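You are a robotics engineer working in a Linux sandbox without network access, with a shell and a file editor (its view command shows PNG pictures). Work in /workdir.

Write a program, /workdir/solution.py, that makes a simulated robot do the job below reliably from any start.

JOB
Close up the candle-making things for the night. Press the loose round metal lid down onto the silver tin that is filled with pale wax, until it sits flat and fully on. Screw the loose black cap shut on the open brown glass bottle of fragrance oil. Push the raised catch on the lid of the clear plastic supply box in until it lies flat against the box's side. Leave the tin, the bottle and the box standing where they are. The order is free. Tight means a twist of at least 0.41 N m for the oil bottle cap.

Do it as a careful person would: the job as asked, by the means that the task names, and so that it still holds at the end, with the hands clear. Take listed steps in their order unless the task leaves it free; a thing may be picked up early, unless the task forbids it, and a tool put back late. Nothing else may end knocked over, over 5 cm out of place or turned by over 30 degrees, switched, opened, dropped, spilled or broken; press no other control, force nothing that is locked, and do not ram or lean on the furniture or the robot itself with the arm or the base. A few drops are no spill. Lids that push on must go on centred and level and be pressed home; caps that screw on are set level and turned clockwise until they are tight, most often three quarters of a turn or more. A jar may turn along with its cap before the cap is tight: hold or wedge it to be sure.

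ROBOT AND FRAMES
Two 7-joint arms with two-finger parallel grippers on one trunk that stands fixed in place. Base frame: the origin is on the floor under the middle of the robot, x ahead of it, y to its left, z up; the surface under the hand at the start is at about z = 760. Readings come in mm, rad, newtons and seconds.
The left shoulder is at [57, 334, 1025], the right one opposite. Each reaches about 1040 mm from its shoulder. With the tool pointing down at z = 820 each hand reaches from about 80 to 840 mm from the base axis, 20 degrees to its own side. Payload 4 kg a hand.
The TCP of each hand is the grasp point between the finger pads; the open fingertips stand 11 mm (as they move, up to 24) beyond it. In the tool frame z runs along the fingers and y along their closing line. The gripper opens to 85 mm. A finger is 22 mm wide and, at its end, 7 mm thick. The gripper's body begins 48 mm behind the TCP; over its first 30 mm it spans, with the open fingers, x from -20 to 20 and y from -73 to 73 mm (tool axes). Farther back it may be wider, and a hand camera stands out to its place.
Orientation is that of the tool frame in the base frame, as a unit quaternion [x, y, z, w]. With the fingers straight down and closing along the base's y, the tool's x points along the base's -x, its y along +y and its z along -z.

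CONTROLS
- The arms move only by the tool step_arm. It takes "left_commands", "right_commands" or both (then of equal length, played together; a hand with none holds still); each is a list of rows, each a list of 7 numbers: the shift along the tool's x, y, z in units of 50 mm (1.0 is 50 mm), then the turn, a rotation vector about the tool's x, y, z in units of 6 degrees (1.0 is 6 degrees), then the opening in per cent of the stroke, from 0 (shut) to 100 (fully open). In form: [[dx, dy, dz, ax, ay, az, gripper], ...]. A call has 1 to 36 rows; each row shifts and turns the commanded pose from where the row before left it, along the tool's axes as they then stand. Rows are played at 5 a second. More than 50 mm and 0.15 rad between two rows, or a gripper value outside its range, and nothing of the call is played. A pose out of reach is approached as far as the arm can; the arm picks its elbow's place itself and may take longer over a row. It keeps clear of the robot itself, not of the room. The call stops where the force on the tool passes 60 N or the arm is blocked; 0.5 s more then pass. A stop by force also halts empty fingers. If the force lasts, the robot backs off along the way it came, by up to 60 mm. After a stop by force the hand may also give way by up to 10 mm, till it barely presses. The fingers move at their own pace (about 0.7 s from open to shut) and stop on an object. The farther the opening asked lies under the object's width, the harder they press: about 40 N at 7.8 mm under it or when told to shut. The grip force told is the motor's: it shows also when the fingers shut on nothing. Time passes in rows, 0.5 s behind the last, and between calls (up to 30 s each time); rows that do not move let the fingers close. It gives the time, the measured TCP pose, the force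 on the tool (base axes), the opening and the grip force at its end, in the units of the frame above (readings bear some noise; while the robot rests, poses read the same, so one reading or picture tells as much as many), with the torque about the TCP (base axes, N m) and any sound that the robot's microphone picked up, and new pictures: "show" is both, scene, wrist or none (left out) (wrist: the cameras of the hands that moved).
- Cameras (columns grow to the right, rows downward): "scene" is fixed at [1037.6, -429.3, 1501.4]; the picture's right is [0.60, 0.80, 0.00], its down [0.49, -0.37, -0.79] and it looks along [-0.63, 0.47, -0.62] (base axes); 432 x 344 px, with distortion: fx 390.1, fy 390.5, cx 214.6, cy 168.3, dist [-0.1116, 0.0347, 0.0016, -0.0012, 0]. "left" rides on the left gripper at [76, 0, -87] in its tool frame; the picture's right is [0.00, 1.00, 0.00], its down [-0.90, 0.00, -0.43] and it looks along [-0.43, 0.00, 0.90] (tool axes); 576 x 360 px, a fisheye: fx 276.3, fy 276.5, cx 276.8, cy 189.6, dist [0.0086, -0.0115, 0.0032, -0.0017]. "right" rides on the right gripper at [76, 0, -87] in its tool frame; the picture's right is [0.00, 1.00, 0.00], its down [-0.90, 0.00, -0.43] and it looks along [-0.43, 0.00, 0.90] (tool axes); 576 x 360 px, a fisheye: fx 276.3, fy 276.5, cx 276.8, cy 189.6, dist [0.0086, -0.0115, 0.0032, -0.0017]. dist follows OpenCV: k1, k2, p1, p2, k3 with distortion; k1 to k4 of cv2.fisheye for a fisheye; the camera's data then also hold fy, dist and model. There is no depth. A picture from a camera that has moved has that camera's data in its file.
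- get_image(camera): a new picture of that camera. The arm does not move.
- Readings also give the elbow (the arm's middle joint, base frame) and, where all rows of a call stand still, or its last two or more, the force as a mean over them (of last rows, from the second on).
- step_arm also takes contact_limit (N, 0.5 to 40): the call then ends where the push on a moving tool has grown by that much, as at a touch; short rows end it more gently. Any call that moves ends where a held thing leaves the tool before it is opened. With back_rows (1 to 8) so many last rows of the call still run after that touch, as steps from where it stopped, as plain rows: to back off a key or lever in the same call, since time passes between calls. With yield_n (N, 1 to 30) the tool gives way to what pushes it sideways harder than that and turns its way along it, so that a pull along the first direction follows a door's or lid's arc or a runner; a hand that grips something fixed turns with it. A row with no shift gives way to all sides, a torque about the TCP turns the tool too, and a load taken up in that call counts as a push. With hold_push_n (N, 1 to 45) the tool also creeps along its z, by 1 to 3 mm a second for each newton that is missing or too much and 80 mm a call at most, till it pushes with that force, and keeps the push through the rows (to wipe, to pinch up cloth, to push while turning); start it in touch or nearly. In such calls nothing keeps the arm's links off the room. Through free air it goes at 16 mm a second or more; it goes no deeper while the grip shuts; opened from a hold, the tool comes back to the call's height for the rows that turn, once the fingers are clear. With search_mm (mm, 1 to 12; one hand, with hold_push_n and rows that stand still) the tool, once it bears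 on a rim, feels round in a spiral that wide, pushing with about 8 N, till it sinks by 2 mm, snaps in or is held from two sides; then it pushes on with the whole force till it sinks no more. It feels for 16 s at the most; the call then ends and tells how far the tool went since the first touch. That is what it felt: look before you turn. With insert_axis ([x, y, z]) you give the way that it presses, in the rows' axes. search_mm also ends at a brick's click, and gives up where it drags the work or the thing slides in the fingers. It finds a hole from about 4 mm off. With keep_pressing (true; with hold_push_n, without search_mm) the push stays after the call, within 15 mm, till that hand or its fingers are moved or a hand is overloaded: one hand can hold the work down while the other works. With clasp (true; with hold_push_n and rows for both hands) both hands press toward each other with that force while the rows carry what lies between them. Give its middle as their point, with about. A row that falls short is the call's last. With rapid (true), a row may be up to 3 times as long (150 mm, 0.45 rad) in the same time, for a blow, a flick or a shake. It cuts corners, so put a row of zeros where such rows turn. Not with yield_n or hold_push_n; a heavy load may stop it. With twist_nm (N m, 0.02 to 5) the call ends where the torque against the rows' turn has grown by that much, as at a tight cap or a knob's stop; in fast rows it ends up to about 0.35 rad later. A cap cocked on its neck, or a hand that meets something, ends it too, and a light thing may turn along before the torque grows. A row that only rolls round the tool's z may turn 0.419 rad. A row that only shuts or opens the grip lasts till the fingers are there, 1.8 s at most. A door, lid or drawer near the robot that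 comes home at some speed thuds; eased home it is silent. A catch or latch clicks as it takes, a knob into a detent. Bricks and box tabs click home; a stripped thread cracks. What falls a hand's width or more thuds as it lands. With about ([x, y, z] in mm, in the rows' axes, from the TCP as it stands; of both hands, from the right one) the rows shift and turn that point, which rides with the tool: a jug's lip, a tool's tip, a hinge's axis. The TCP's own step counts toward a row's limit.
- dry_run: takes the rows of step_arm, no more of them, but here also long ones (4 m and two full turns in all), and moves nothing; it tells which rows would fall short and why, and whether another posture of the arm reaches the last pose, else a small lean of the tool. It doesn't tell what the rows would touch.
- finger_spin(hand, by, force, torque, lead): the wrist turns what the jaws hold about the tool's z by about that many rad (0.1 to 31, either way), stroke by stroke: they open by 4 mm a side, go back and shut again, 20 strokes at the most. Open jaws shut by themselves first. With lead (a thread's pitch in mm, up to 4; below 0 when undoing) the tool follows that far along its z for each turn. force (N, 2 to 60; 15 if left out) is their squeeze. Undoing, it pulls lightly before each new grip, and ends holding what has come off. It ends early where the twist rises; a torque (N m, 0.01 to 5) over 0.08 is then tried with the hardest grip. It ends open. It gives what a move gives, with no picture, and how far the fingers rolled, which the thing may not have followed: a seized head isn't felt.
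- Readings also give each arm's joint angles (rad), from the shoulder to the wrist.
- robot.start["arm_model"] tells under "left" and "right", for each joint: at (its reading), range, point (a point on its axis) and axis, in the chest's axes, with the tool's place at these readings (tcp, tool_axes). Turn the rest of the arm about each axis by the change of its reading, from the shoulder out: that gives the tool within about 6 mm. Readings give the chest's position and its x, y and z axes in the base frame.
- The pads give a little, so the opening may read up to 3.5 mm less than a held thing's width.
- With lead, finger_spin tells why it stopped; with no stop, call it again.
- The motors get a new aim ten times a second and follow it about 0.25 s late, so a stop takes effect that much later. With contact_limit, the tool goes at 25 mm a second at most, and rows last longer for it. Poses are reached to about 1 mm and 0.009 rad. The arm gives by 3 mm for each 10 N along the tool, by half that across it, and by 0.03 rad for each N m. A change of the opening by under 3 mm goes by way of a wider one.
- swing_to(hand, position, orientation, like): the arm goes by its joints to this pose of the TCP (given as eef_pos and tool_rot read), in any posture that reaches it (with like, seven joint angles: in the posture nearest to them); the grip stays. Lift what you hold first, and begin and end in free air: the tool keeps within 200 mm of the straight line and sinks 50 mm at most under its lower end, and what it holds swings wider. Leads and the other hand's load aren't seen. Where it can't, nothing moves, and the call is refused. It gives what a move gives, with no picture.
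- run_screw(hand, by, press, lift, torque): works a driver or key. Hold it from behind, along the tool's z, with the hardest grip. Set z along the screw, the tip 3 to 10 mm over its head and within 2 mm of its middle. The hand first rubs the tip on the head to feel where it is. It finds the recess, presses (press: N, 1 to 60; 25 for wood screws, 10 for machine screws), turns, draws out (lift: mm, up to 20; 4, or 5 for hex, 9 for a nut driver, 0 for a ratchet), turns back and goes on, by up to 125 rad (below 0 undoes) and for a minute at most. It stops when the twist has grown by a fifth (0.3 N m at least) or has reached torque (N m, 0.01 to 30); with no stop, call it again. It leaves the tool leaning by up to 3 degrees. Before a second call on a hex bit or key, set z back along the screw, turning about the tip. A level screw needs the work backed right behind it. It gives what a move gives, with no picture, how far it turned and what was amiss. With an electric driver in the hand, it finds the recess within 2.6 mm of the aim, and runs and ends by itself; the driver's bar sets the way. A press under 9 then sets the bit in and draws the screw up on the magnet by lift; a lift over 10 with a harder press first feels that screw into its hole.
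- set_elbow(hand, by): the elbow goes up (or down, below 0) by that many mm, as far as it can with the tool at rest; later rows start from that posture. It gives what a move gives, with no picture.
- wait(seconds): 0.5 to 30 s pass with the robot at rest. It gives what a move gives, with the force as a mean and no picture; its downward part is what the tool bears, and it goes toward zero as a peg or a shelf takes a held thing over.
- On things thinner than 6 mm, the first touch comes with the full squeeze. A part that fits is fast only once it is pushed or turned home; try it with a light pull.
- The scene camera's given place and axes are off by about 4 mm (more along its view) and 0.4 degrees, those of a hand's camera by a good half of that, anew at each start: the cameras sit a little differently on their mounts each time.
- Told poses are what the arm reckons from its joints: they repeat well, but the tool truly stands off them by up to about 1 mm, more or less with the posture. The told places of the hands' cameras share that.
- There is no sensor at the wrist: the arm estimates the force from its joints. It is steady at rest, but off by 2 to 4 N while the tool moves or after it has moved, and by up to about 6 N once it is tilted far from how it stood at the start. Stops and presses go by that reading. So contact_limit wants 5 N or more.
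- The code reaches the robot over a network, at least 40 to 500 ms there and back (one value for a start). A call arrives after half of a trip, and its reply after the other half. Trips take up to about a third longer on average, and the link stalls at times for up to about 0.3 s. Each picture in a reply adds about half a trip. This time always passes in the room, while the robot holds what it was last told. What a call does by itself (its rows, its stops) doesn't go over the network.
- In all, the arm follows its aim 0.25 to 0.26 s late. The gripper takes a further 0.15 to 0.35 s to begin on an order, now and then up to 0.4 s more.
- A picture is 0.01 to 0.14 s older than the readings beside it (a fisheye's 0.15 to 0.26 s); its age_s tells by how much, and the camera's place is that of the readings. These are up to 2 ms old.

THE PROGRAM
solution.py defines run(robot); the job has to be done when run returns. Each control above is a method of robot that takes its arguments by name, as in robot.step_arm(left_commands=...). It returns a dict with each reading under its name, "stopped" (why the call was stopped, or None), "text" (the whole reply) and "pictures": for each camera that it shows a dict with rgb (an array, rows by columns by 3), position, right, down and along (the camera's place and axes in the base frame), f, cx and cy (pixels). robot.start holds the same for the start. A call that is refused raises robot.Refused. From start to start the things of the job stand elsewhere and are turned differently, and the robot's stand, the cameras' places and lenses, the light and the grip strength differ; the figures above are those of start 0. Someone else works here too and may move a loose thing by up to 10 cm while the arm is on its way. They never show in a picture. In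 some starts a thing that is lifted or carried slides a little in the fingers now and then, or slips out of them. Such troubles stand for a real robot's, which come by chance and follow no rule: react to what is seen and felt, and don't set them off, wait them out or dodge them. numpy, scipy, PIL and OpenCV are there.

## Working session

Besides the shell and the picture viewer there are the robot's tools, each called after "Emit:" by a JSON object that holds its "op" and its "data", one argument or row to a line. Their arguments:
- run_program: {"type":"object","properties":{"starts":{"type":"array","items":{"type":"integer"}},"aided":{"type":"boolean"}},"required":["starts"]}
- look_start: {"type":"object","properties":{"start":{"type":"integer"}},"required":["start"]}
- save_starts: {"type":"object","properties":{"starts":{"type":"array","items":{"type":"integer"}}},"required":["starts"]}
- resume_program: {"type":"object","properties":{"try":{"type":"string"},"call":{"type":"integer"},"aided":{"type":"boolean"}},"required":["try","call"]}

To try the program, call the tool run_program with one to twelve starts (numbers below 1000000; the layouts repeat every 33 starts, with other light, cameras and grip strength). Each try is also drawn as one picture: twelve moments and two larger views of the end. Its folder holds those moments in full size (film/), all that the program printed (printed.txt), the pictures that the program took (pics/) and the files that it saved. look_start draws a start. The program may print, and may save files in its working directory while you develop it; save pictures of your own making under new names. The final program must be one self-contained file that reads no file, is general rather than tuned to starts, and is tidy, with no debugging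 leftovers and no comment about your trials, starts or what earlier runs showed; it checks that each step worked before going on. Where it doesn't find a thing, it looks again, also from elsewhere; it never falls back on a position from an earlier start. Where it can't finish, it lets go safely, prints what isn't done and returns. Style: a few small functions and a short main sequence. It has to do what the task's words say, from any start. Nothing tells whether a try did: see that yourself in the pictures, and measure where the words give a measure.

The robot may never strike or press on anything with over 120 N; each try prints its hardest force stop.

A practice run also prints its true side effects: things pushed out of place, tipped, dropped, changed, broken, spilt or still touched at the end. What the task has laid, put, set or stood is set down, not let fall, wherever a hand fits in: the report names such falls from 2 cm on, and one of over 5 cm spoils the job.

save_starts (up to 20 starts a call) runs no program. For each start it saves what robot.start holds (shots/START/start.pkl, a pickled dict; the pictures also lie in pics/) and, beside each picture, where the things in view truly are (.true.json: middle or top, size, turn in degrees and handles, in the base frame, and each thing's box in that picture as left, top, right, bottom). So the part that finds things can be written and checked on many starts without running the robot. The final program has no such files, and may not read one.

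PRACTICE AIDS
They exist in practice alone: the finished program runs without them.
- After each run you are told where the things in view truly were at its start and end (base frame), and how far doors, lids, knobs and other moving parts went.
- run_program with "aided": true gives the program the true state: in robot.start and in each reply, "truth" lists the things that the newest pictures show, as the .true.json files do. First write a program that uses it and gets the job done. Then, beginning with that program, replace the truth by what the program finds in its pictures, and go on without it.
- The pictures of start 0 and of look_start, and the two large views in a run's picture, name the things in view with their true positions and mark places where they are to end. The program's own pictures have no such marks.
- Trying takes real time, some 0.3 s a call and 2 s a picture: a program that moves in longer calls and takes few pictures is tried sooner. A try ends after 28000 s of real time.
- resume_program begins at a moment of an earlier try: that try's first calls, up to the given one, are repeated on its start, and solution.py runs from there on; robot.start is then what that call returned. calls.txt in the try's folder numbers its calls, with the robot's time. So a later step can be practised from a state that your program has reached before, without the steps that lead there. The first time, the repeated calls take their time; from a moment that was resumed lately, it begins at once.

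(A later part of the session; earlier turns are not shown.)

View /workdir/dev/v.png

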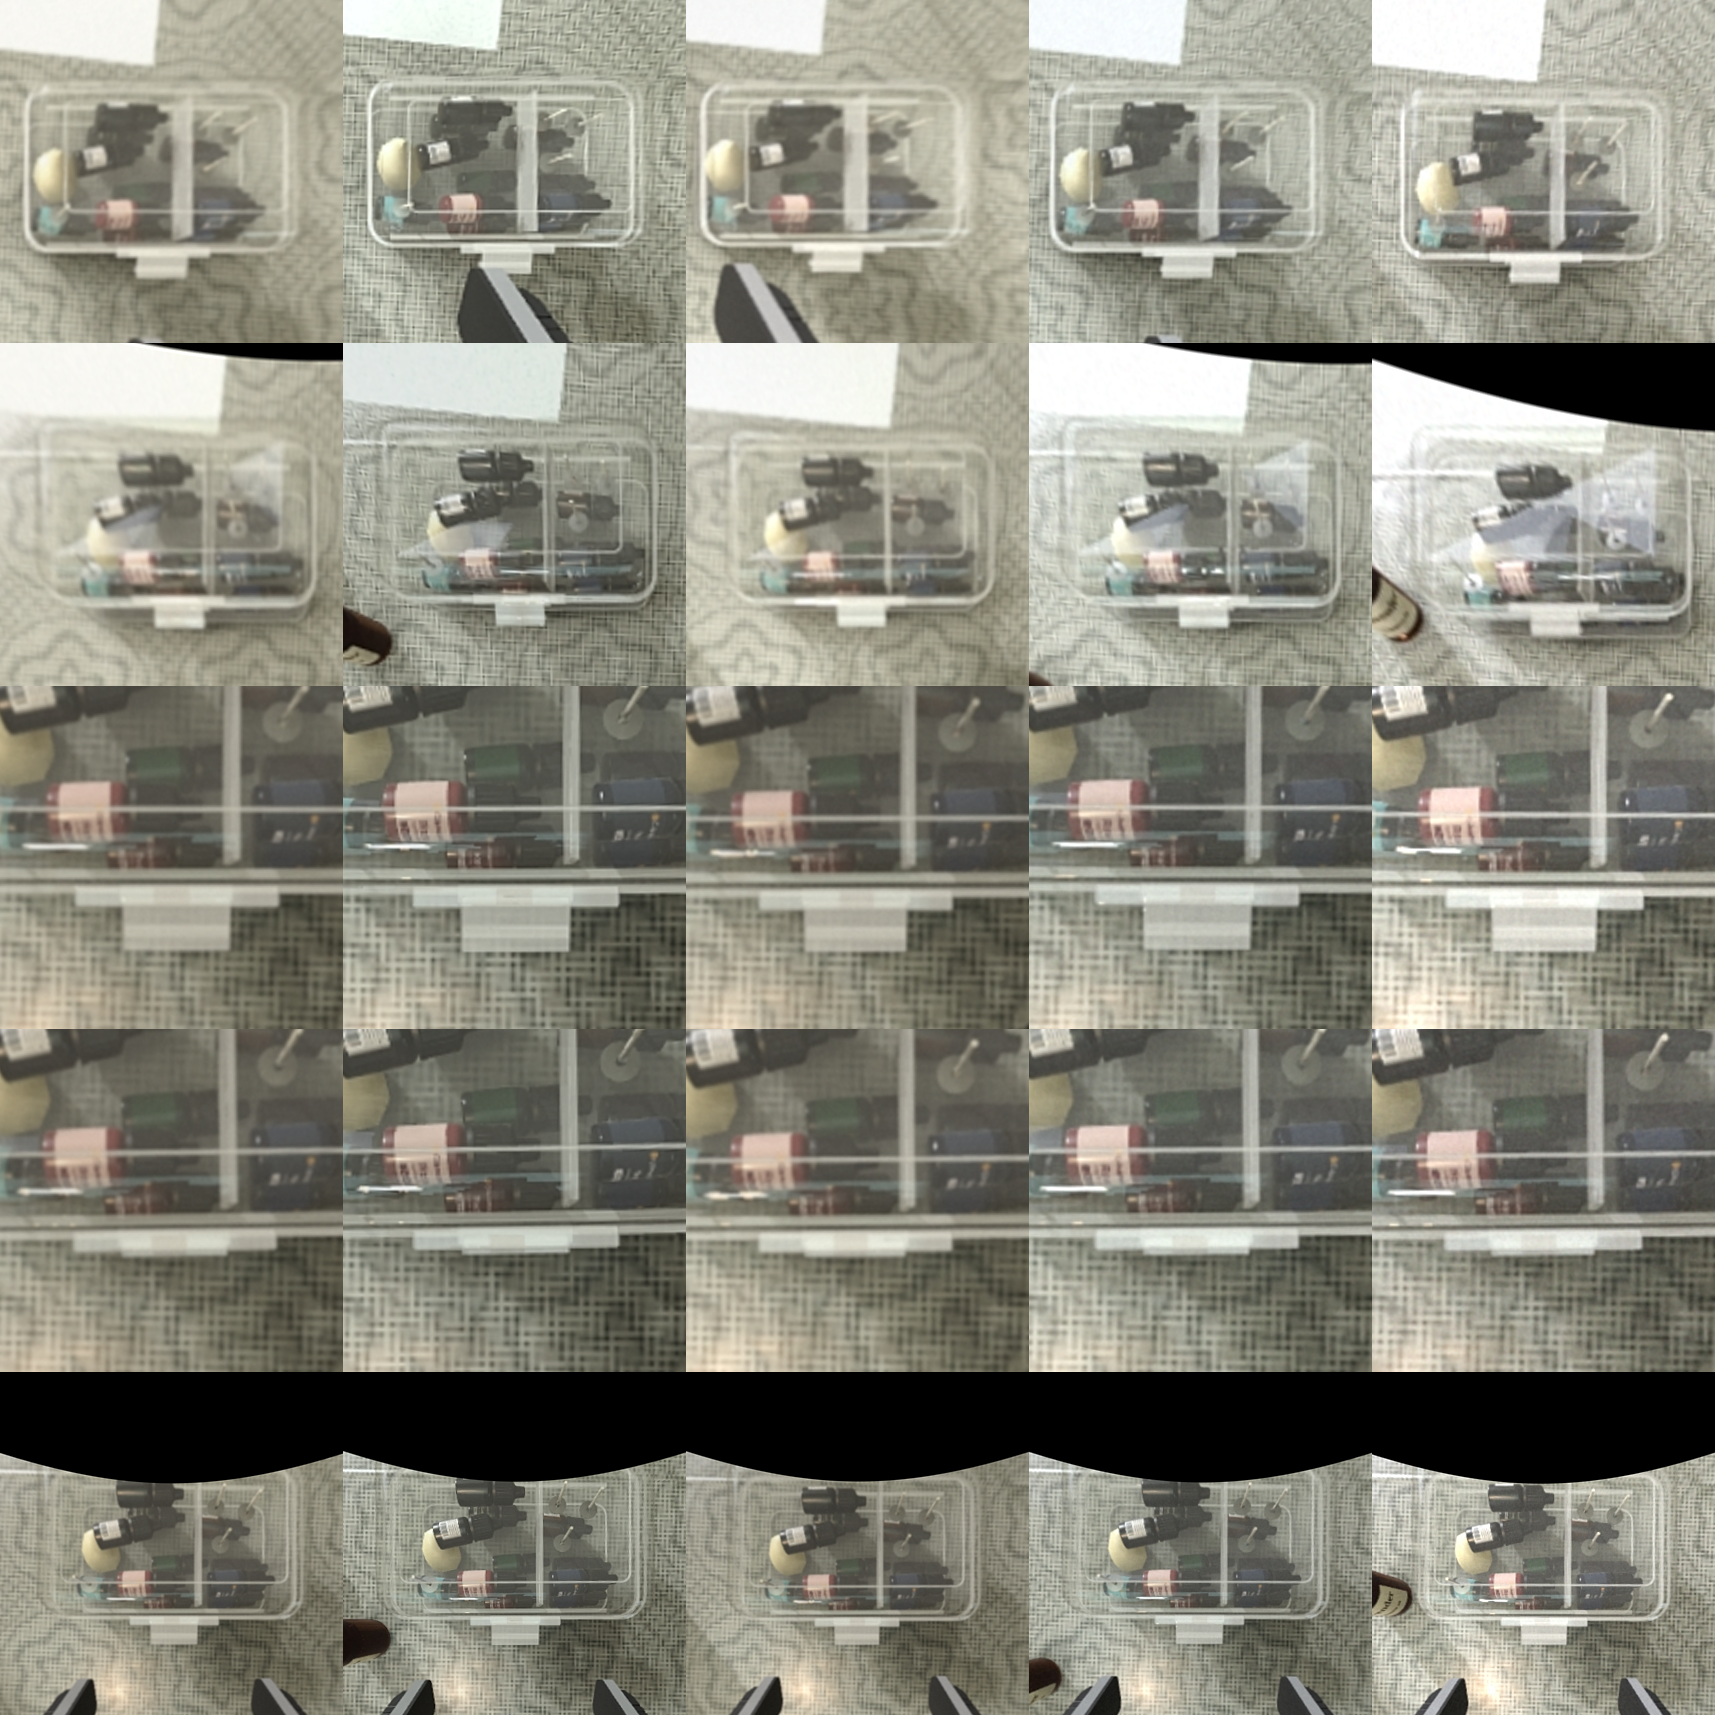

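```bash
cd /workdir/dev; ls; cat build.sh; cat a_head.py b_motion.py
```

```text
a_head.py
b_motion.py
build.sh
c_truth.py
d_tasks.py
data.py
e1.py
e10.py
e2.py
e3.py
e4.py
e5.py
e6.py
e7.py
e8.py
e9.py
geo.py
k1.py
lib.py
mont.py
mont2.py
pk.py
plan_test.py
scene0.png
scene1.png
scene2.png
show.py
v.png
wr.png
z_debug.py
#!/bin/bash
# usage: build.sh truth | debug | final
cd /workdir/dev
case $1 in
 truth) cat a_head.py b_motion.py c_truth.py d_tasks.py z_debug.py > ../solution.py;;
 debug) cat a_head.py b_motion.py c_vision.py d_tasks.py z_debug.py > ../solution.py;;
 final) cat a_head.py b_motion.py c_vision.py d_tasks.py | grep -v '#D$' > ../solution.py;;
esac
python3 -m py_compile ../solution.py && wc -l ../solution.py
"""Close up the candle-making things: lid on the tin, cap on the bottle, catch in."""
from collections import namedtuple

import cv2
import numpy as np
from scipy import ndimage, optimize, signal, spatial
from scipy.spatial.transform import Rotation

# Lengths are in mm, angles in degrees, forces in N and twists in N m.
Round = namedtuple("Round", "name radius height")
LID = Round("tin lid", 35.5, 12.0)
TIN = Round("tin", 32.0, 44.0)
CAP = Round("bottle cap", 15.0, 12.0)
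BOTTLE = Round("oil bottle", 20.0, 80.0)
BOX = namedtuple("Box", "name length depth height")("supply box", 200.0, 130.0, 75.0)
HINGE_HEIGHT = 52.0          # of the catch's hinge over the table

TABLE = 760.0
SAFE = TABLE + 100.0         # fingertips and what they carry travel at this height
UP = np.array([0.0, 0.0, 1.0])
CAMERA = np.array([76.0, 0.0, -87.0])    # in the tool frame
WRIST = np.array([0.0, 0.0, -309.5])
OPEN = 85.0
PARKED = (480.0, 320.0)
LOOKOUTS = [[(590.0, 70.0), PARKED], [(450.0, 120.0), (640.0, 260.0), PARKED]]
UPRIGHT_POSTURE = [0.1, 0.6, -0.4, 1.3, 0.4, 0.8, -0.4]
LEVEL_POSTURE = [0.0, 1.2, -0.5, 1.8, 0.3, -1.2, 0.3]


class Trouble(Exception):
    """A step did not work out; it may be tried again."""


# ---------------------------------------------------------------- geometry

def level(heading):
    return np.array([np.cos(np.radians(heading)), np.sin(np.radians(heading)), 0.0])


def at(xy, z):
    return np.array([xy[0], xy[1], z], float)


def attitude(heading, lean):
    """Fingers down but leaning toward the heading, closing level, the camera on top."""
    return Rotation.from_euler("ZYX", [heading, -lean, 180.0], degrees=True)


def finger_length(opening):
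    """How far the fingertips stand beyond the TCP."""
    return np.interp(opening, [0, 30, 50, 70, 85], [23.5, 23.2, 20.8, 16.0, 10.5])


def tip_pose(point, rot, corner):
    """The pose that puts the front (+1) or lower (-1) corner of the shut fingers on a point."""
    return point - rot.apply([11.0 * corner, 0.0, finger_length(0)]), rot


def grasp_pose(foot, width, heading, lean):
    """The pose that grips a low disc, the fingers' lower corners just over its foot."""
    rot = attitude(heading, lean)
    tips = foot + 4.0 * level(heading) + (1.5 + 11.0 * np.sin(np.radians(lean))) * UP
    return tips - rot.apply([0.0, 0.0, finger_length(width)]), rot


def hand_points(pose, opening):
    """Points on the outside of the fingers, the hand, its cameras and the wrist."""
    tip, half = finger_length(opening), opening / 2
    body = 63.0 + 0.12 * opening
    sections = np.array([(-350, 45, 45), (-140, 42, 42), (-95, 36, 45), (-78, 22, body),
                         (-48, 20, body), (tip - 37, 13, half + 22), (tip, 11, half + 7)])
    turn = np.linspace(0, 2 * np.pi, 28, endpoint=False)
    ring = np.sign([np.cos(turn), np.sin(turn)]) * np.abs([np.cos(turn), np.sin(turn)]) ** 0.6
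    points = [np.c_[ring[0] * np.interp(z, *sections.T[[0, 1]]),
                    ring[1] * np.interp(z, *sections.T[[0, 2]]), np.full(len(turn), z)]
              for z in np.arange(tip, -350, -10)]
    cube = np.mgrid[-1:2, -1:2, -1:2].reshape(3, -1).T
    points += [CAMERA + cube * 15.0, [55.0, 0.0, -160.0] + cube * [20.0, 45.0, 15.0]]
    return pose[0] + pose[1].apply(np.vstack(points))


def solid_points(thing, place):
    """Points that fill a thing that stands on the table."""
    if thing == BOX:
        deep, wide, z = np.mgrid[-18:BOX.depth:8, -BOX.length / 2:BOX.length / 2 + 1:8,
                                 BOX.height:0:-8].reshape(3, -1, 1)
        keep = ((deep >= -4) | (np.abs(wide) < 22))[:, 0]
        points = deep * level(place[2]) + wide * level(place[2] + 90) + z * UP
        return at(place, TABLE) + points[keep]
    r = thing.radius + 3.0
    points = np.mgrid[-r:r:5, -r:r:5, thing.height + 5:0:-8].reshape(3, -1).T
    return at(place, TABLE) + points[np.hypot(*points.T[:2]) <= r]


def obstacles(places, but=(), also=()):
    clouds = [solid_points(thing, place) for thing, place in places.items() if thing not in but]
    return spatial.cKDTree(np.vstack([np.zeros((1, 3)), *clouds, *also]))


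def pose_cost(arm, pose, opening, around):
    """Small for a pose well within reach, clear of things and facing away from the shoulder."""
    pos, rot = pose
    reach = np.linalg.norm(pos + rot.apply(WRIST) - arm.shoulder)
    if not 330 < reach < 712:
        return np.inf
    gap = around.query(hand_points(pose, opening), distance_upper_bound=30)[0].min()
    askew = rot.apply([0, 1, 0]) @ level(arm.bearing(pos))
    return max(0, 22 - gap) ** 2 / 10 + max(0, reach - 670) / 10 + 4 * askew ** 2


def best_heading(arm, xy, poses_for, opening, around):
    """The cost and the heading at which the arm takes the poses most easily."""
    costs = [(max(pose_cost(arm, pose, opening, around) for pose in poses_for(heading)), heading)
             for heading in arm.bearing(xy) + np.arange(-80, 81, 8)]
    return min(costs)


def cheapest(options, thing):
    """Of the tuples (cost, ...), what follows the lowest cost."""
    cost, *choice = min(options, key=lambda option: option[0])
    if cost > 45:
        raise Trouble(f"no clear way to reach the {thing.name}")
    return choice


# ---------------------------------------------------------------- arms

class Arm:
    """One arm. Every move starts from the measured pose."""

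    def __init__(self, robot, side):
        self.robot, self.side, self.reply = robot, side, robot.start
        self.outward = 1 if side == "left" else -1
        self.shoulder = np.array([57.0, 334.0 * self.outward, 1025.0])
        self.asked_opening = OPEN
        self.lies_level = False
        self.taken_from = None      # the pose at which it picked up what it carries

    def read(self, name):
        return np.array(self.reply[f"{self.side}_{name}"], float)

    @property
    def pos(self):
        return self.read("eef_pos")

    @property
    def rot(self):
        return Rotation.from_quat(self.read("tool_rot"))

    def bearing(self, xy):
        return np.degrees(np.arctan2(xy[1] - self.shoulder[1], xy[0] - self.shoulder[0]))

    def follow(self, poses, **options):
        """Play one row for each pose; tell whether the call was stopped."""
        rows, pos, rot = [], self.pos, self.rot
        for next_pos, next_rot in poses:
            shift = rot.inv().apply(next_pos - pos) / 50
            turn = (rot.inv() * next_rot).as_rotvec(degrees=True) / 6
            rows.append([*shift.tolist(), *turn.tolist(), 100 * self.asked_opening / OPEN])
            pos, rot = next_pos, next_rot
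        for first in range(0, len(rows), 36):
            commands = {f"{self.side}_commands": rows[first:first + 36]}
            self.reply = self.robot.step_arm(**commands, **options)
            if self.reply["stopped"]:
                return True
        return False

    def line(self, pos, rot, step):
        turn = (self.rot.inv() * rot).as_rotvec()
        count = 1 + int(max(np.linalg.norm(pos - self.pos) / step, np.linalg.norm(turn) / 0.12))
        return [(self.pos + part * (pos - self.pos), self.rot * Rotation.from_rotvec(part * turn))
                for part in np.arange(1, count + 1) / count]

    def move(self, pos, rot=None, step=30.0, within=2.0):
        """Go through free air to a pose, and correct what is left over."""
        rot = self.rot if rot is None else rot
        for _ in range(4):
            poses = self.line(pos, rot, step)
            if self.follow(poses + poses[-1:]):
                raise Trouble(f"the {self.side} hand was stopped: {self.reply['stopped']}")
            miss = np.linalg.norm(self.pos - pos)
            askew = np.degrees((self.rot.inv() * rot).magnitude())
            if miss < within and askew < 1:
                return
        if miss > 3 or askew > 2:
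            raise Trouble(f"the {self.side} hand fell {miss:.0f} mm short")

    def shift(self, vector, step=10.0):
        """Shift the commanded pose; against something, the arm's give turns this into a push."""
        self.follow(self.line(self.pos + vector, self.rot, step))

    def feel(self, vector, force=6.0, step=4.0):
        """Shift until the push has grown by the force; tell whether it did."""
        return self.follow(self.line(self.pos + vector, self.rot, step), contact_limit=force)

    def grip(self, opening):
        if opening != self.asked_opening:
            self.asked_opening = opening
            self.follow([(self.pos, self.rot)] * 2)
        return float(self.read("opening"))

    def rise(self):
        """Go straight up until the fingertips are over everything."""
        lowest = hand_points((self.pos, self.rot), self.asked_opening)[:, 2].min()
        if lowest < SAFE - 3:
            self.move(self.pos + (SAFE - lowest) * UP, step=20.0, within=5.0)

    def go_over(self, pose):
        """Travel over everything to a pose, or to straight above it if it lies lower."""
        self.rise()
        lowest = hand_points(pose, self.asked_opening)[:, 2].min()
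        self.move(pose[0] + max(0.0, SAFE - lowest) * UP, pose[1])

    def swing(self, pose, posture):
        self.reply = self.robot.swing_to(hand=self.side, position=pose[0].tolist(),
                                         orientation=pose[1].as_quat().tolist(), like=posture)
        self.lies_level = posture is LEVEL_POSTURE

    def lookout(self, x, y):
        return np.array([x, y * self.outward, 1030.0]), attitude(0, 32)

    def let_go(self):
        """Open the fingers a little, draw clear and open them fully."""
        if self.read("opening") > 10:
            self.grip(min(OPEN, max(self.asked_opening, self.read("opening") + 20)))
        self.taken_from = None
        if self.lies_level:
            self.move(self.pos - self.rot.apply([0, 0, 40.0]), step=10.0, within=5.0)
        self.rise()
        self.grip(OPEN)

    def park(self):
        """Let go and draw back high up to the arm's own side."""
        pose = self.lookout(*PARKED)
        if np.linalg.norm(self.pos - pose[0]) < 6 and self.asked_opening == OPEN:
            return
        self.let_go()
        if self.lies_level:
            self.move(at(self.pos, 1000.0), within=5.0)
            self.swing(pose, UPRIGHT_POSTURE)
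        else:
            self.move(at(self.pos, max(self.pos[2], 950.0)), within=5.0)
            self.move(*pose, step=45.0, within=5.0)

    def look(self):
        return self.robot.get_image(camera=self.side)["pictures"][self.side]
```

```bash
cd /workdir/dev; cat c_truth.py d_tasks.py z_debug.py; cat pk.py data.py geo.py
```

```text
NAMES={LID:'tin lid',TIN:'lavender tin candle',CAP:'oil bottle cap',BOTTLE:'fragrance oil bottle',BOX:'supply box catch'}
def true_place(thing,z=False):
    t=TRUTH[NAMES[thing]]
    if thing==BOX: return np.array([*t['pivot'][:2],np.degrees(np.arctan2(t['axis'][1],t['axis'][0]))-90])
    return np.array(t['centre'][:3 if z else 2])
def survey(arms,attempt):
    for a in arms:
        for spot in LOOKOUTS[attempt%2]:
            a.move(*a.lookout(*spot),step=45.,within=5.); TAG[0]='survey'; a.look()
    dlog('survey',_brief())
    return {t:true_place(t) for t in NAMES if NAMES[t] in TRUTH and not (t in (LID,CAP) and true_place(t,True)[2]>790)}
def view_pose(xy,rot,ahead=0.):
    forward=np.cross(UP,rot.apply([0,1,0]))
    return at(xy,TABLE)-ahead*forward-rot.apply(CAMERA),rot
def spot_thing(arm,thing,place,tag=''):
    TAG[0]='inspect '+NAMES[thing]+(' held' if arm.asked_opening==0 else '')+tag
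    p=arm.look()
    q=true_place(thing)
    if np.linalg.norm((q-place)[:2])>8: print('  MOVED',thing.name,place.round(),q.round())
    if np.linalg.norm((q-place)[:2])>30: raise Trouble('moved')
    return q,p
def inspect(arm,thing,place,rot,ahead=0.,tag=''):
    arm.go_over(view_pose(place,rot,ahead))
    return spot_thing(arm,thing,place,tag)
def held_foot(arm,thing,picture):
    dlog('  held',np.round(arm.rot.inv().apply(true_place(thing,True)-arm.pos),1),'tilt',TRUTH[NAMES[thing]]['tilt'])
    return true_place(thing,True)-6*UP
def catch_is_flat(arm,place):
    inspect(arm,BOX,place,attitude(place[2],20),tag=' after')
    return TRUTH[NAMES[BOX]]['now']<3


# ---------------------------------------------------------------- setting a cover on its vessel

def other(arms, arm):
    return arms[1] if arm is arms[0] else arms[0]


def need(places, thing):
    if thing not in places:
        raise Trouble(f"the {thing.name} was not found")
    return places[thing]


def jaw_for(cover):
    return min(OPEN, 2 * cover.radius + 20)


def grasp_plan(arm, cover, thing, places, lean):
    """The cost and heading for holding the cover where it lies, or on its vessel."""
    foot = at(places[thing], TABLE if thing == cover else TABLE + thing.height - 8)
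    return best_heading(arm, foot, lambda h: [grasp_pose(foot, 2 * cover.radius, h, lean)],
                        jaw_for(cover), obstacles(places, but=(cover, thing)))


def choose_carrier(arms, cover, vessel, places):
    options = [(max(grasp_plan(arm, cover, thing, places, lean)[0] for thing in (cover, vessel))
                + lean / 5, arm, lean) for arm in arms for lean in (20, 26, 32, 38)]
    return cheapest(options, cover)


def home_in(arm, cover, thing, places, lean, ahead=0.0):
    """Look at a thing from close above until it stands where it was last seen."""
    for _ in range(3):
        heading, = cheapest([grasp_plan(arm, cover, thing, places, lean)], thing)
        before = places[thing]
        places[thing], picture = inspect(arm, thing, before, attitude(heading, lean), ahead)
        if np.linalg.norm(places[thing] - before) < 8:
            return heading, picture
    raise Trouble(f"the {thing.name} is not where it seemed to be")


def pick_up(arm, cover, places, lean):
    heading, _ = home_in(arm, cover, cover, places, lean)
    pose = grasp_pose(at(places[cover], TABLE), 2 * cover.radius, heading, lean)
    arm.grip(jaw_for(cover))
    arm.go_over(pose)
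    if arm.feel(pose[0] + 3 * UP - arm.pos, 8.0, 5.0):
        raise Trouble(f"the fingers met something on the way down to the {cover.name}")
    arm.move(*pose, within=1.0)
    if abs(arm.grip(0.0) - 2 * cover.radius) > 3:
        raise Trouble(f"the fingers missed the {cover.name}")
    arm.taken_from = pose
    LOG('gripped', arm, pose[0])  #D
    arm.rise()


def set_on(arm, cover, vessel, places, lean, force):
    """Line the held cover up with its vessel, both seen in one picture, and lower it on."""
    for _ in range(5):
        _, picture = home_in(arm, cover, vessel, places, lean, ahead=35.0 if cover == LID else 0.0)
        rim = at(places[vessel], TABLE + vessel.height)
        on_rim, rot = arm.pos + rim - held_foot(arm, cover, picture), arm.rot
        arm.move(at(on_rim, arm.pos[2]), rot)
        arm.move(on_rim + 5 * UP, rot, step=15.0, within=1.0)
        LOG('above', arm, on_rim)  #D
        touched = arm.feel(-(15 + force) * UP, force, 1.5)
        sunk = on_rim[2] - arm.pos[2]
        LOG(f'sunk {sunk:.1f} {touched}', arm, on_rim)  #D
        if touched and 3 < sunk < 14:
            arm.let_go()
            del places[cover]
            return
        arm.rise()
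    raise Trouble(f"the {cover.name} would not go on the {vessel.name}")


def put_on(arms, cover, vessel, places, force):
    arm, lean = choose_carrier(arms, cover, vessel, places)
    dlog(cover.name, 'by', arm.side, lean)  #D
    pick_up(arm, cover, places, lean)
    set_on(arm, cover, vessel, places, lean, force)
    LOG('laid', arm)  #D


# ---------------------------------------------------------------- the tin

def choose_presser(arms, point, around):
    options = []
    for arm in arms:
        for lean in (8, 14, 20, 26, 32):
            cost, heading = best_heading(arm, point, lambda h: [tip_pose(point, attitude(h, lean), -1)],
                                         0.0, around)
            options.append((cost + lean / 4, arm, heading, lean))
    return cheapest(options, TIN)


def press_lid(arm, xy, heading, lean):
    """Press in the middle, then all round; give how high the lid stands at each spot."""
    middle, heights = at(xy, TABLE + TIN.height + 4), []
    spots = [0 * UP] + [19 * level(heading + turn) for turn in (180, 90, 270, 0)]
    arm.grip(0.0)
    arm.go_over(tip_pose(middle, attitude(heading, lean), -1))
    for spot, force in zip(spots, (25.0, 15.0, 15.0, 15.0, 15.0)):
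        pos, rot = tip_pose(middle + spot, attitude(heading, lean), -1)
        arm.move(pos + 14 * UP, rot)
        arm.feel(-(20 + force) * UP, force, 3.0)
        heights.append(arm.pos[2] - pos[2])
        arm.shift(12 * UP)
    arm.let_go()
    return np.array(heights)


def close_tin(arms, places):
    need(places, TIN)
    if LID in places:
        put_on(arms, LID, TIN, places, force=14.0)
    arm, heading, lean = choose_presser(arms, at(places[TIN], TABLE + TIN.height),
                                        obstacles(places, but=(TIN,)))
    other(arms, arm).park()
    xy, _ = inspect(arm, LID, places[TIN], attitude(heading, 20), tag=' on')
    heights = press_lid(arm, xy, heading, lean)
    dlog('heights', arm.side, lean, np.round(heights, 1))  #D
    inspect(arm, LID, xy, attitude(heading, 20), tag=' pressed'); dlog(_brief())  #D
    if np.abs(heights).max() > 3 or np.ptp(heights[1:]) > 2:
        raise Trouble("the lid does not sit flat and fully on")


# ---------------------------------------------------------------- the bottle

def hold_pose(xy, heading, back=0.0):
    """The nearly level hand whose fingertips take the bottle's body."""
    rot = attitude(heading, 78)
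    return at(xy, TABLE + 33) - rot.apply([0, 0, 8.0 + back]), rot


def turn_pose(xy, heading, lean):
    return grasp_pose(at(xy, TABLE + BOTTLE.height - 10), 2 * CAP.radius, heading, lean)


def choose_holder(arms, places):
    xy, around, options = places[BOTTLE], obstacles(places, but=(BOTTLE,)), []
    for holder in arms:
        cost, heading = best_heading(holder, xy, lambda h: [hold_pose(xy, h), hold_pose(xy, h, 40)],
                                     62.0, around)
        turner = other(arms, holder)
        middle = turner.bearing(xy)
        crowded = max(0, 40 - holder.outward * (middle - heading)) / 3
        for lean in (10, 16, 22, 28, 34, 40):
            effort = max(pose_cost(turner, turn_pose(xy, middle + turn, lean), 44.0, around)
                         for turn in (-30, 30))
            options.append((cost + effort + crowded + lean / 5, holder, heading, lean))
    return cheapest(options, BOTTLE)


def hold_bottle(holder, xy, heading):
    pos, rot = hold_pose(xy, heading, 40)
    holder.grip(62.0)
    holder.swing((at(pos - 60 * level(heading), 1000.0), rot), LEVEL_POSTURE)
    holder.go_over((pos, rot))
    seen, _ = spot_thing(holder, BOTTLE, xy, ' side')
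    if np.linalg.norm(seen - xy) > 6:
        raise Trouble("the bottle has been moved")
    if (holder.feel(pos - holder.pos, 10.0, 5.0)
            or holder.feel(hold_pose(xy, heading)[0] - holder.pos, 10.0, 5.0)):
        raise Trouble("the holding hand met something")
    holder.move(*hold_pose(xy, heading), within=1.0)
    if abs(holder.grip(0.0) - 2 * BOTTLE.radius) > 4:
        raise Trouble("the fingers missed the bottle")


def turn_about(arm, xy, angle):
    """Turn the hand about the upright axis through xy; give the twist that it then feels."""
    axis, count = at(xy, 0.0), int(np.ceil(abs(angle) / 5.0))
    turns = [Rotation.from_euler("z", angle * k / count, degrees=True) for k in range(1, count + 1)]
    if arm.follow([(axis + turn.apply(arm.pos - axis), turn * arm.rot) for turn in turns]):
        raise Trouble(f"the turning hand was stopped: {arm.reply['stopped']}")
    return arm.read("torque")[2]


def stroke(turner, xy, idle, twists):
    """Turn the gripped cap on by 60 degrees; tell whether it has become tight."""
    left = 60
    while left > 0:
        step = 5 if max(twists[-2:]) > 0.18 else 10
        twists.append(turn_about(turner, xy, -step) - idle)
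        left -= step
        if np.mean(twists[-3:]) > 0.56 and min(twists[-3:]) > 0.45:
            return True
    return False


def screw_tight(turner, xy, lean):
    pose = turn_pose(xy, turner.bearing(xy) + 30, lean)
    turner.grip(44.0)
    turner.go_over(pose)
    if turner.feel(pose[0] - turner.pos, 8.0, 4.0):
        raise Trouble("the fingers met something on the way down to the cap")
    idle = np.mean([turn_about(turner, xy, -10) for _ in range(6)])
    twists = [0.0, 0.0]
    for _ in range(12):
        turn_about(turner, xy, 60)
        turner.move(*pose, within=1.0)
        if abs(turner.grip(0.0) - 2 * CAP.radius) > 3:
            raise Trouble("the fingers missed the cap")
        n, w, f = len(twists), turner.read('opening'), turner.read('grasp_force')  #D
        turner.shift(-6 * UP)
        tight = stroke(turner, xy, idle, twists)
        LOG(f'stroke w {w} f {f} idle {idle:.2f} z {turner.pos[2]-pose[0][2]:.1f} {np.round(twists[n:],2).tolist()}', turner, None, quiet=not tight)  #D
        turner.shift(6 * UP)
        turner.grip(44.0)
        if tight:
            return
    raise Trouble("the cap did not get tight")


def close_bottle(arms, places):
    need(places, BOTTLE)
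    if CAP in places:
        put_on(arms, CAP, BOTTLE, places, force=6.0)
    holder, heading, lean = choose_holder(arms, places)
    dlog('hold by', holder.side, round(heading), lean)  #D
    turner = other(arms, holder)
    holder.park()
    xy, _ = inspect(turner, BOTTLE, places[BOTTLE], attitude(turner.bearing(places[BOTTLE]), 20), tag=' on')
    turner.park()
    hold_bottle(holder, xy, heading)
    screw_tight(turner, xy, lean)
    turner.park()


# ---------------------------------------------------------------- the box

def steadying_pose(holder, places, push):
    """Where the shut fingers bear on the box's lid, clear of the hand that pushes."""
    heading = places[BOX][2]
    spot = at(places[BOX], TABLE + BOX.height) + 75 * level(heading) + 60 * holder.outward * level(heading + 90)
    pusher = [hand_points((push[0] + rise * UP, push[1]), 0.0) for rise in (0, 30, 60)]
    around, options = obstacles(places, but=(BOX,), also=pusher), []
    for lean in (20, 30, 40, 50, 58):
        cost, heading = best_heading(holder, spot, lambda h: [tip_pose(spot, attitude(h, lean), -1)],
                                     0.0, around)
        options.append((cost + lean / 10, heading, lean))
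    dlog('box held', holder.side, np.round(min(options), 1))  #D
    return tip_pose(spot, attitude(*cheapest(options, BOX)), -1)


def close_box(arms, places):
    xy = need(places, BOX)[:2]
    pusher = min(arms, key=lambda arm: np.linalg.norm(xy - arm.shoulder[:2]))
    holder = other(arms, pusher)
    places[BOX], _ = inspect(pusher, BOX, places[BOX], attitude(places[BOX][2], 20))
    hinge, inward = at(places[BOX], TABLE + HINGE_HEIGHT), level(places[BOX][2])
    push = tip_pose(hinge - 12 * inward - 11 * UP, attitude(places[BOX][2], 12), +1)
    press = steadying_pose(holder, places, push)
    for arm, pose in ((pusher, push), (holder, press)):
        arm.grip(0.0)
        arm.go_over(pose)
    if not holder.feel(press[0] - 12 * UP - holder.pos, 6.0, 3.0):
        raise Trouble("no box under the steadying hand")
    LOG(f'box top {holder.pos[2]-press[0][2]:.1f}', holder, None, True)  #D
    holder.shift(-14 * UP, 4.0)
    pusher.feel(push[0] - pusher.pos, 10.0)
    LOG('down', pusher, push[0], True)  #D
    pusher.feel(14 * inward, 8.0, 2.0)
    LOG('pushed', pusher, push[0])  #D
    pusher.shift(-15 * inward)
    holder.park()
    pusher.let_go()
    if not catch_is_flat(pusher, places[BOX]):
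        raise Trouble("the catch does not lie flat")


# ---------------------------------------------------------------- main sequence

def clear_hands(arms):
    """Lay down what is carried, let go of all else and draw back, the upper hand first."""
    for arm in sorted(arms, key=lambda arm: arm.lies_level):
        if arm.taken_from and arm.read("opening") > 10:
            arm.go_over(arm.taken_from)
            arm.feel(arm.taken_from[0] - arm.pos, 6.0)
        arm.park()


def run(robot):
    arms = [Arm(robot, "left"), Arm(robot, "right")]
    for arm in arms:
        arm.swing(arm.lookout(*PARKED), UPRIGHT_POSTURE)
    jobs = {"pressing the lid on the tin": close_tin,
            "screwing the cap on the bottle": close_bottle,
            "pushing in the box's catch": close_box}
    for attempt in range(3):
        for name, job in list(jobs.items()):
            try:
                job(arms, survey(arms, attempt))
                del jobs[name]
            except (Trouble, robot.Refused) as trouble:
                print(f"Trouble with {name}: {trouble}")
            clear_hands(arms)
    for name in jobs:
        print(f"Not done: {name}")


import pickle as _pk
TRUTH={}; TAG=['']; _PICS=[]; _CALLS=[]; _SPY=[None]
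_LOG=[]; _print=print
def dlog(*a): _LOG.append(' '.join(str(x) for x in a))
def print(*a): dlog('!!',*a); _print(*a)
def _brief(names=('tin lid','lavender tin candle','oil bottle cap','fragrance oil bottle','supply box catch'),only=None):
    out=[]
    for n in names:
        t=TRUTH.get(n)
        if t and (only is None or n in only): out.append(f"{n.split()[-1]} {[int(v) for v in t.get('pivot',t['centre'])]}"+(f" a{t['now']}" if 'now' in t else f" y{t['yaw']:.0f} t{t['tilt']}"))
    return '; '.join(out)
class Spy:
    def __init__(s,r): s.r=r; s.start=r.start; s.Refused=r.Refused; s.last=r.start; s.aided='truth' in r.start; s.note(r.start); s.n=0
    def note(s,r):
        s.seen=[t['name'] for t in r.get('truth') or []]
        for t in r.get('truth') or []: TRUTH[t['name']]=t
        for l in r['text'].split('\n'):
            if not l.startswith(('stops so far','taken','time:','left_','right_','chest','left joints','right joints','truth','pictures')) and 'changed by as much' not in l and l.strip(): dlog(f"   >> [{getattr(s,'n',0)}]",l[:220])
    def __getattr__(s,k):
        def f(**kw):
            r=getattr(s.r,k)(**kw); s.n+=1; s.note(r); _CALLS.append((s.n,k,kw,{a:b for a,b in r.items() if a not in ('pictures','truth','text')}))
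            if k=='get_image':
                c=kw['camera']; p=dict(r['pictures'][c]); p.update(cam=c,tag=TAG[0],truth=dict(TRUTH),seen=s.seen,n=s.n)
                if c!='scene': p.update(tcp=s.last[c+'_eef_pos'],rot=s.last[c+'_tool_rot'],opening=s.last[c+'_opening'])
                p['rgb']=cv2.imencode('.png',p['rgb'])[1]; _PICS.append(p); TAG[0]=''
            elif k!='dry_run': s.last=r
            return r
        return f
def LOG(msg,arm=None,ref=None,quiet=False):
    spy=_SPY[0]; t=''
    if spy.aided and not quiet and arm is not None: TAG[0]='log'; arm.look(); t=_brief(only=spy.seen)
    dlog(f'[{spy.n}]',msg,'' if ref is None else np.round(arm.pos-ref,1),t)
_run=run
def run(robot):
    _SPY[0]=Spy(robot)
    try: _run(_SPY[0])
    finally:
        if _SPY[0].aided:
            for c in ('scene',): TAG[0]='end'; _SPY[0].get_image(camera=c)
            dlog('END',_brief(),'t',_SPY[0].last['time'])
        open('log.txt','w').write('\n'.join(_LOG)+'\n')
        _pk.dump(_CALLS,open('calls.pkl','wb'))
        _pk.dump(_PICS,open('pics.pkl','wb'))
import pickle,glob,sys,cv2,numpy as np
sys.path.insert(0,'/workdir/dev')
from show import tile
def load(d):
    P=pickle.load(open(d+'/pics.pkl','rb'))
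    for p in P: p['rgb']=cv2.imdecode(p['rgb'],1); p['run']=d
    return P
def sheet(ims,labels,n=3,out='dev/v.png',scale=1.):
    o=[]
    for im,l in zip(ims,labels):
        im=np.ascontiguousarray(im[...,::-1]) if im.ndim==3 else cv2.cvtColor(im,cv2.COLOR_GRAY2BGR)
        if scale!=1: im=cv2.resize(im,None,fx=scale,fy=scale,interpolation=cv2.INTER_AREA if scale<1 else cv2.INTER_CUBIC)
        cv2.putText(im,l,(3,14),0,0.45,(0,0,255),1); o.append(im)
    cv2.imwrite(out,tile(o,min(n,len(o))))
if __name__=='__main__':
    P=load('runs/'+sys.argv[1])
    if len(sys.argv)==2:
        for i,p in enumerate(P): print(i,p['n'],p['cam'],p['tag'])
    else:
        idx=[int(i) for i in sys.argv[2].split(',')]
        sheet([P[i]['rgb'] for i in idx],[f"{i} {P[i]['tag']}" for i in idx],int(sys.argv[3]) if len(sys.argv)>3 else 3)
import glob,sys,numpy as np,cv2,pickle
sys.path.insert(0,'/workdir/dev')
from pk import load,sheet
from scipy.spatial.transform import Rotation as R
def pics(pattern='0[1-9][0-9]_*',tag=None,f=None):
    for d in sorted(glob.glob('/workdir/runs/'+pattern)):
        try: P=pickle.load(open(d+'/pics.pkl','rb'))
        except FileNotFoundError: continue
        for i,p in enumerate(P):
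            p['run']=d.split('/')[-1]; p['i']=i
            if p['cam']!='scene' and (tag is None or p['tag']==tag or (callable(tag) and tag(p['tag']))) and (f is None or f(p)):
                p['rgb']=cv2.imdecode(p['rgb'],1); yield p
def tool(p,T): return np.array(p['tcp'])+np.asarray(T,float)@R.from_quat(p['rot']).as_matrix().T
from geo import project
def patch(p,xy,z,half=55,res=0.8):
    a=np.arange(half,-half,-res); X,Y=np.meshgrid(xy[0]+a,xy[1]+a,indexing='ij')
    uv=project(p,np.stack([X,Y,np.full_like(X,z)],-1)).astype(np.float32)
    return cv2.remap(p['rgb'],uv[...,0],uv[...,1],cv2.INTER_CUBIC)
import numpy as np,cv2
def project(p,P):
    P=np.asarray(P,float); v=(P-p['position'])@np.array([p['right'],p['down'],p['along']]).T
    r=np.hypot(v[...,0],v[...,1])+1e-9; th=np.arctan2(r,v[...,2]); k=p['dist']
    td=th*(1+k[0]*th**2+k[1]*th**4+k[2]*th**6+k[3]*th**8)
    return np.stack([p['cx']+p['f']*td*v[...,0]/r,p['cy']+p['fy']*td*v[...,1]/r],-1)
```

```bash
cd /workdir; cat dev/show.py; python3 dev/pk.py 014_start6; ls runs; ls shots | head -50
```

```text
import pickle,sys,numpy as np,cv2,glob
def tile(ims,n):
    H=max(i.shape[0] for i in ims);W=max(i.shape[1] for i in ims)
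    ims=[cv2.copyMakeBorder(i,0,H-i.shape[0],0,W-i.shape[1],0) for i in ims]
    while len(ims)%n: ims.append(np.zeros_like(ims[0]))
    return np.vstack([np.hstack(ims[i:i+n]) for i in range(0,len(ims),n)])
if __name__=='__main__':
    d=glob.glob(f'runs/{sys.argv[1]}_*')[0]
    fs=sorted(glob.glob(d+'/pics/*.png'))
    fs=[f for f in fs if '/000_' not in f]
    if len(sys.argv)>2: fs=[fs[int(i)] for i in sys.argv[2].split(',')]
    ims=[]
    for k,f in enumerate(fs):
        im=cv2.imread(f); cv2.putText(im,f.split('/')[-1],(5,20),0,0.6,(0,0,255),2); ims.append(im)
    cv2.imwrite('dev/v.png',tile(ims,min(3,len(ims))))
0 4 left survey
1 6 left survey
2 8 right survey
3 10 right survey
4 12 left inspect tin lid
5 17 left log
6 20 left inspect lavender tin candle held
7 23 left log
8 25 left log
9 28 left inspect lavender tin candle held
10 32 left log
11 34 left log
12 37 left inspect lavender tin candle held
13 41 left log
14 43 left log
15 46 left inspect lavender tin candle held
16 51 left log
17 53 left log
18 56 left inspect lavender tin candle held
19 59 left log
20 61 left log
21 70 left survey
22 72 left survey
23 74 right survey
24 76 right survey
25 78 left inspect oil bottle cap
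26 85 left log
27 88 left inspect fragrance oil bottle held
28 91 left log
29 93 left log
30 97 left log
31 101 right inspect fragrance oil bottle on
32 107 left inspect fragrance oil bottle side
33 206 right log
34 221 left survey
35 223 left survey
36 225 right survey
37 227 right survey
38 229 right inspect supply box catch
39 239 right log
40 250 right inspect supply box catch after
41 254 left survey
42 256 left survey
43 258 left survey
44 260 right survey
45 262 right survey
46 264 right survey
47 266 left inspect tin lid
48 271 left log
49 274 left inspect lavender tin candle held
50 277 left log
51 279 left log
52 282 left inspect lavender tin candle held
53 285 left log
54 287 left log
55 290 left inspect lavender tin candle held
56 294 left log
57 296 left log
58 299 left inspect lavender tin candle held
59 302 left log
60 304 left log
61 307 left inspect lavender tin candle held
62 310 left log
63 312 left log
64 321 left survey
65 323 left survey
66 325 right survey
67 327 right survey
68 329 left inspect tin lid
69 334 left log
70 337 left inspect lavender tin candle held
71 340 left log
72 342 left log
73 345 left inspect lavender tin candle held
74 348 left log
75 350 left log
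76 353 left inspect lavender tin candle held
77 356 left log
78 358 left log
79 361 left inspect lavender tin candle held
80 364 left log
81 366 left log
82 369 left inspect lavender tin candle held
83 372 left log
84 374 left log
85 382 scene end
002_start1
004_start3
005_start3
006_start7
007_start7
008_start7
009_start7
010_start11
011_start0
012_start0
012_start1
013_start1
014_start10
014_start11
014_start12
014_start13
014_start2
014_start3
014_start4
014_start5
014_start6
014_start7
014_start8
014_start9
015_start5
016_start5
017_start5
018_start5
019_start5
0
1
10
11
12
13
14
15
16
17
18
19
2
20
21
22
23
24
25
26
27
28
29
3
30
31
32
4
5
6
7
8
9
```

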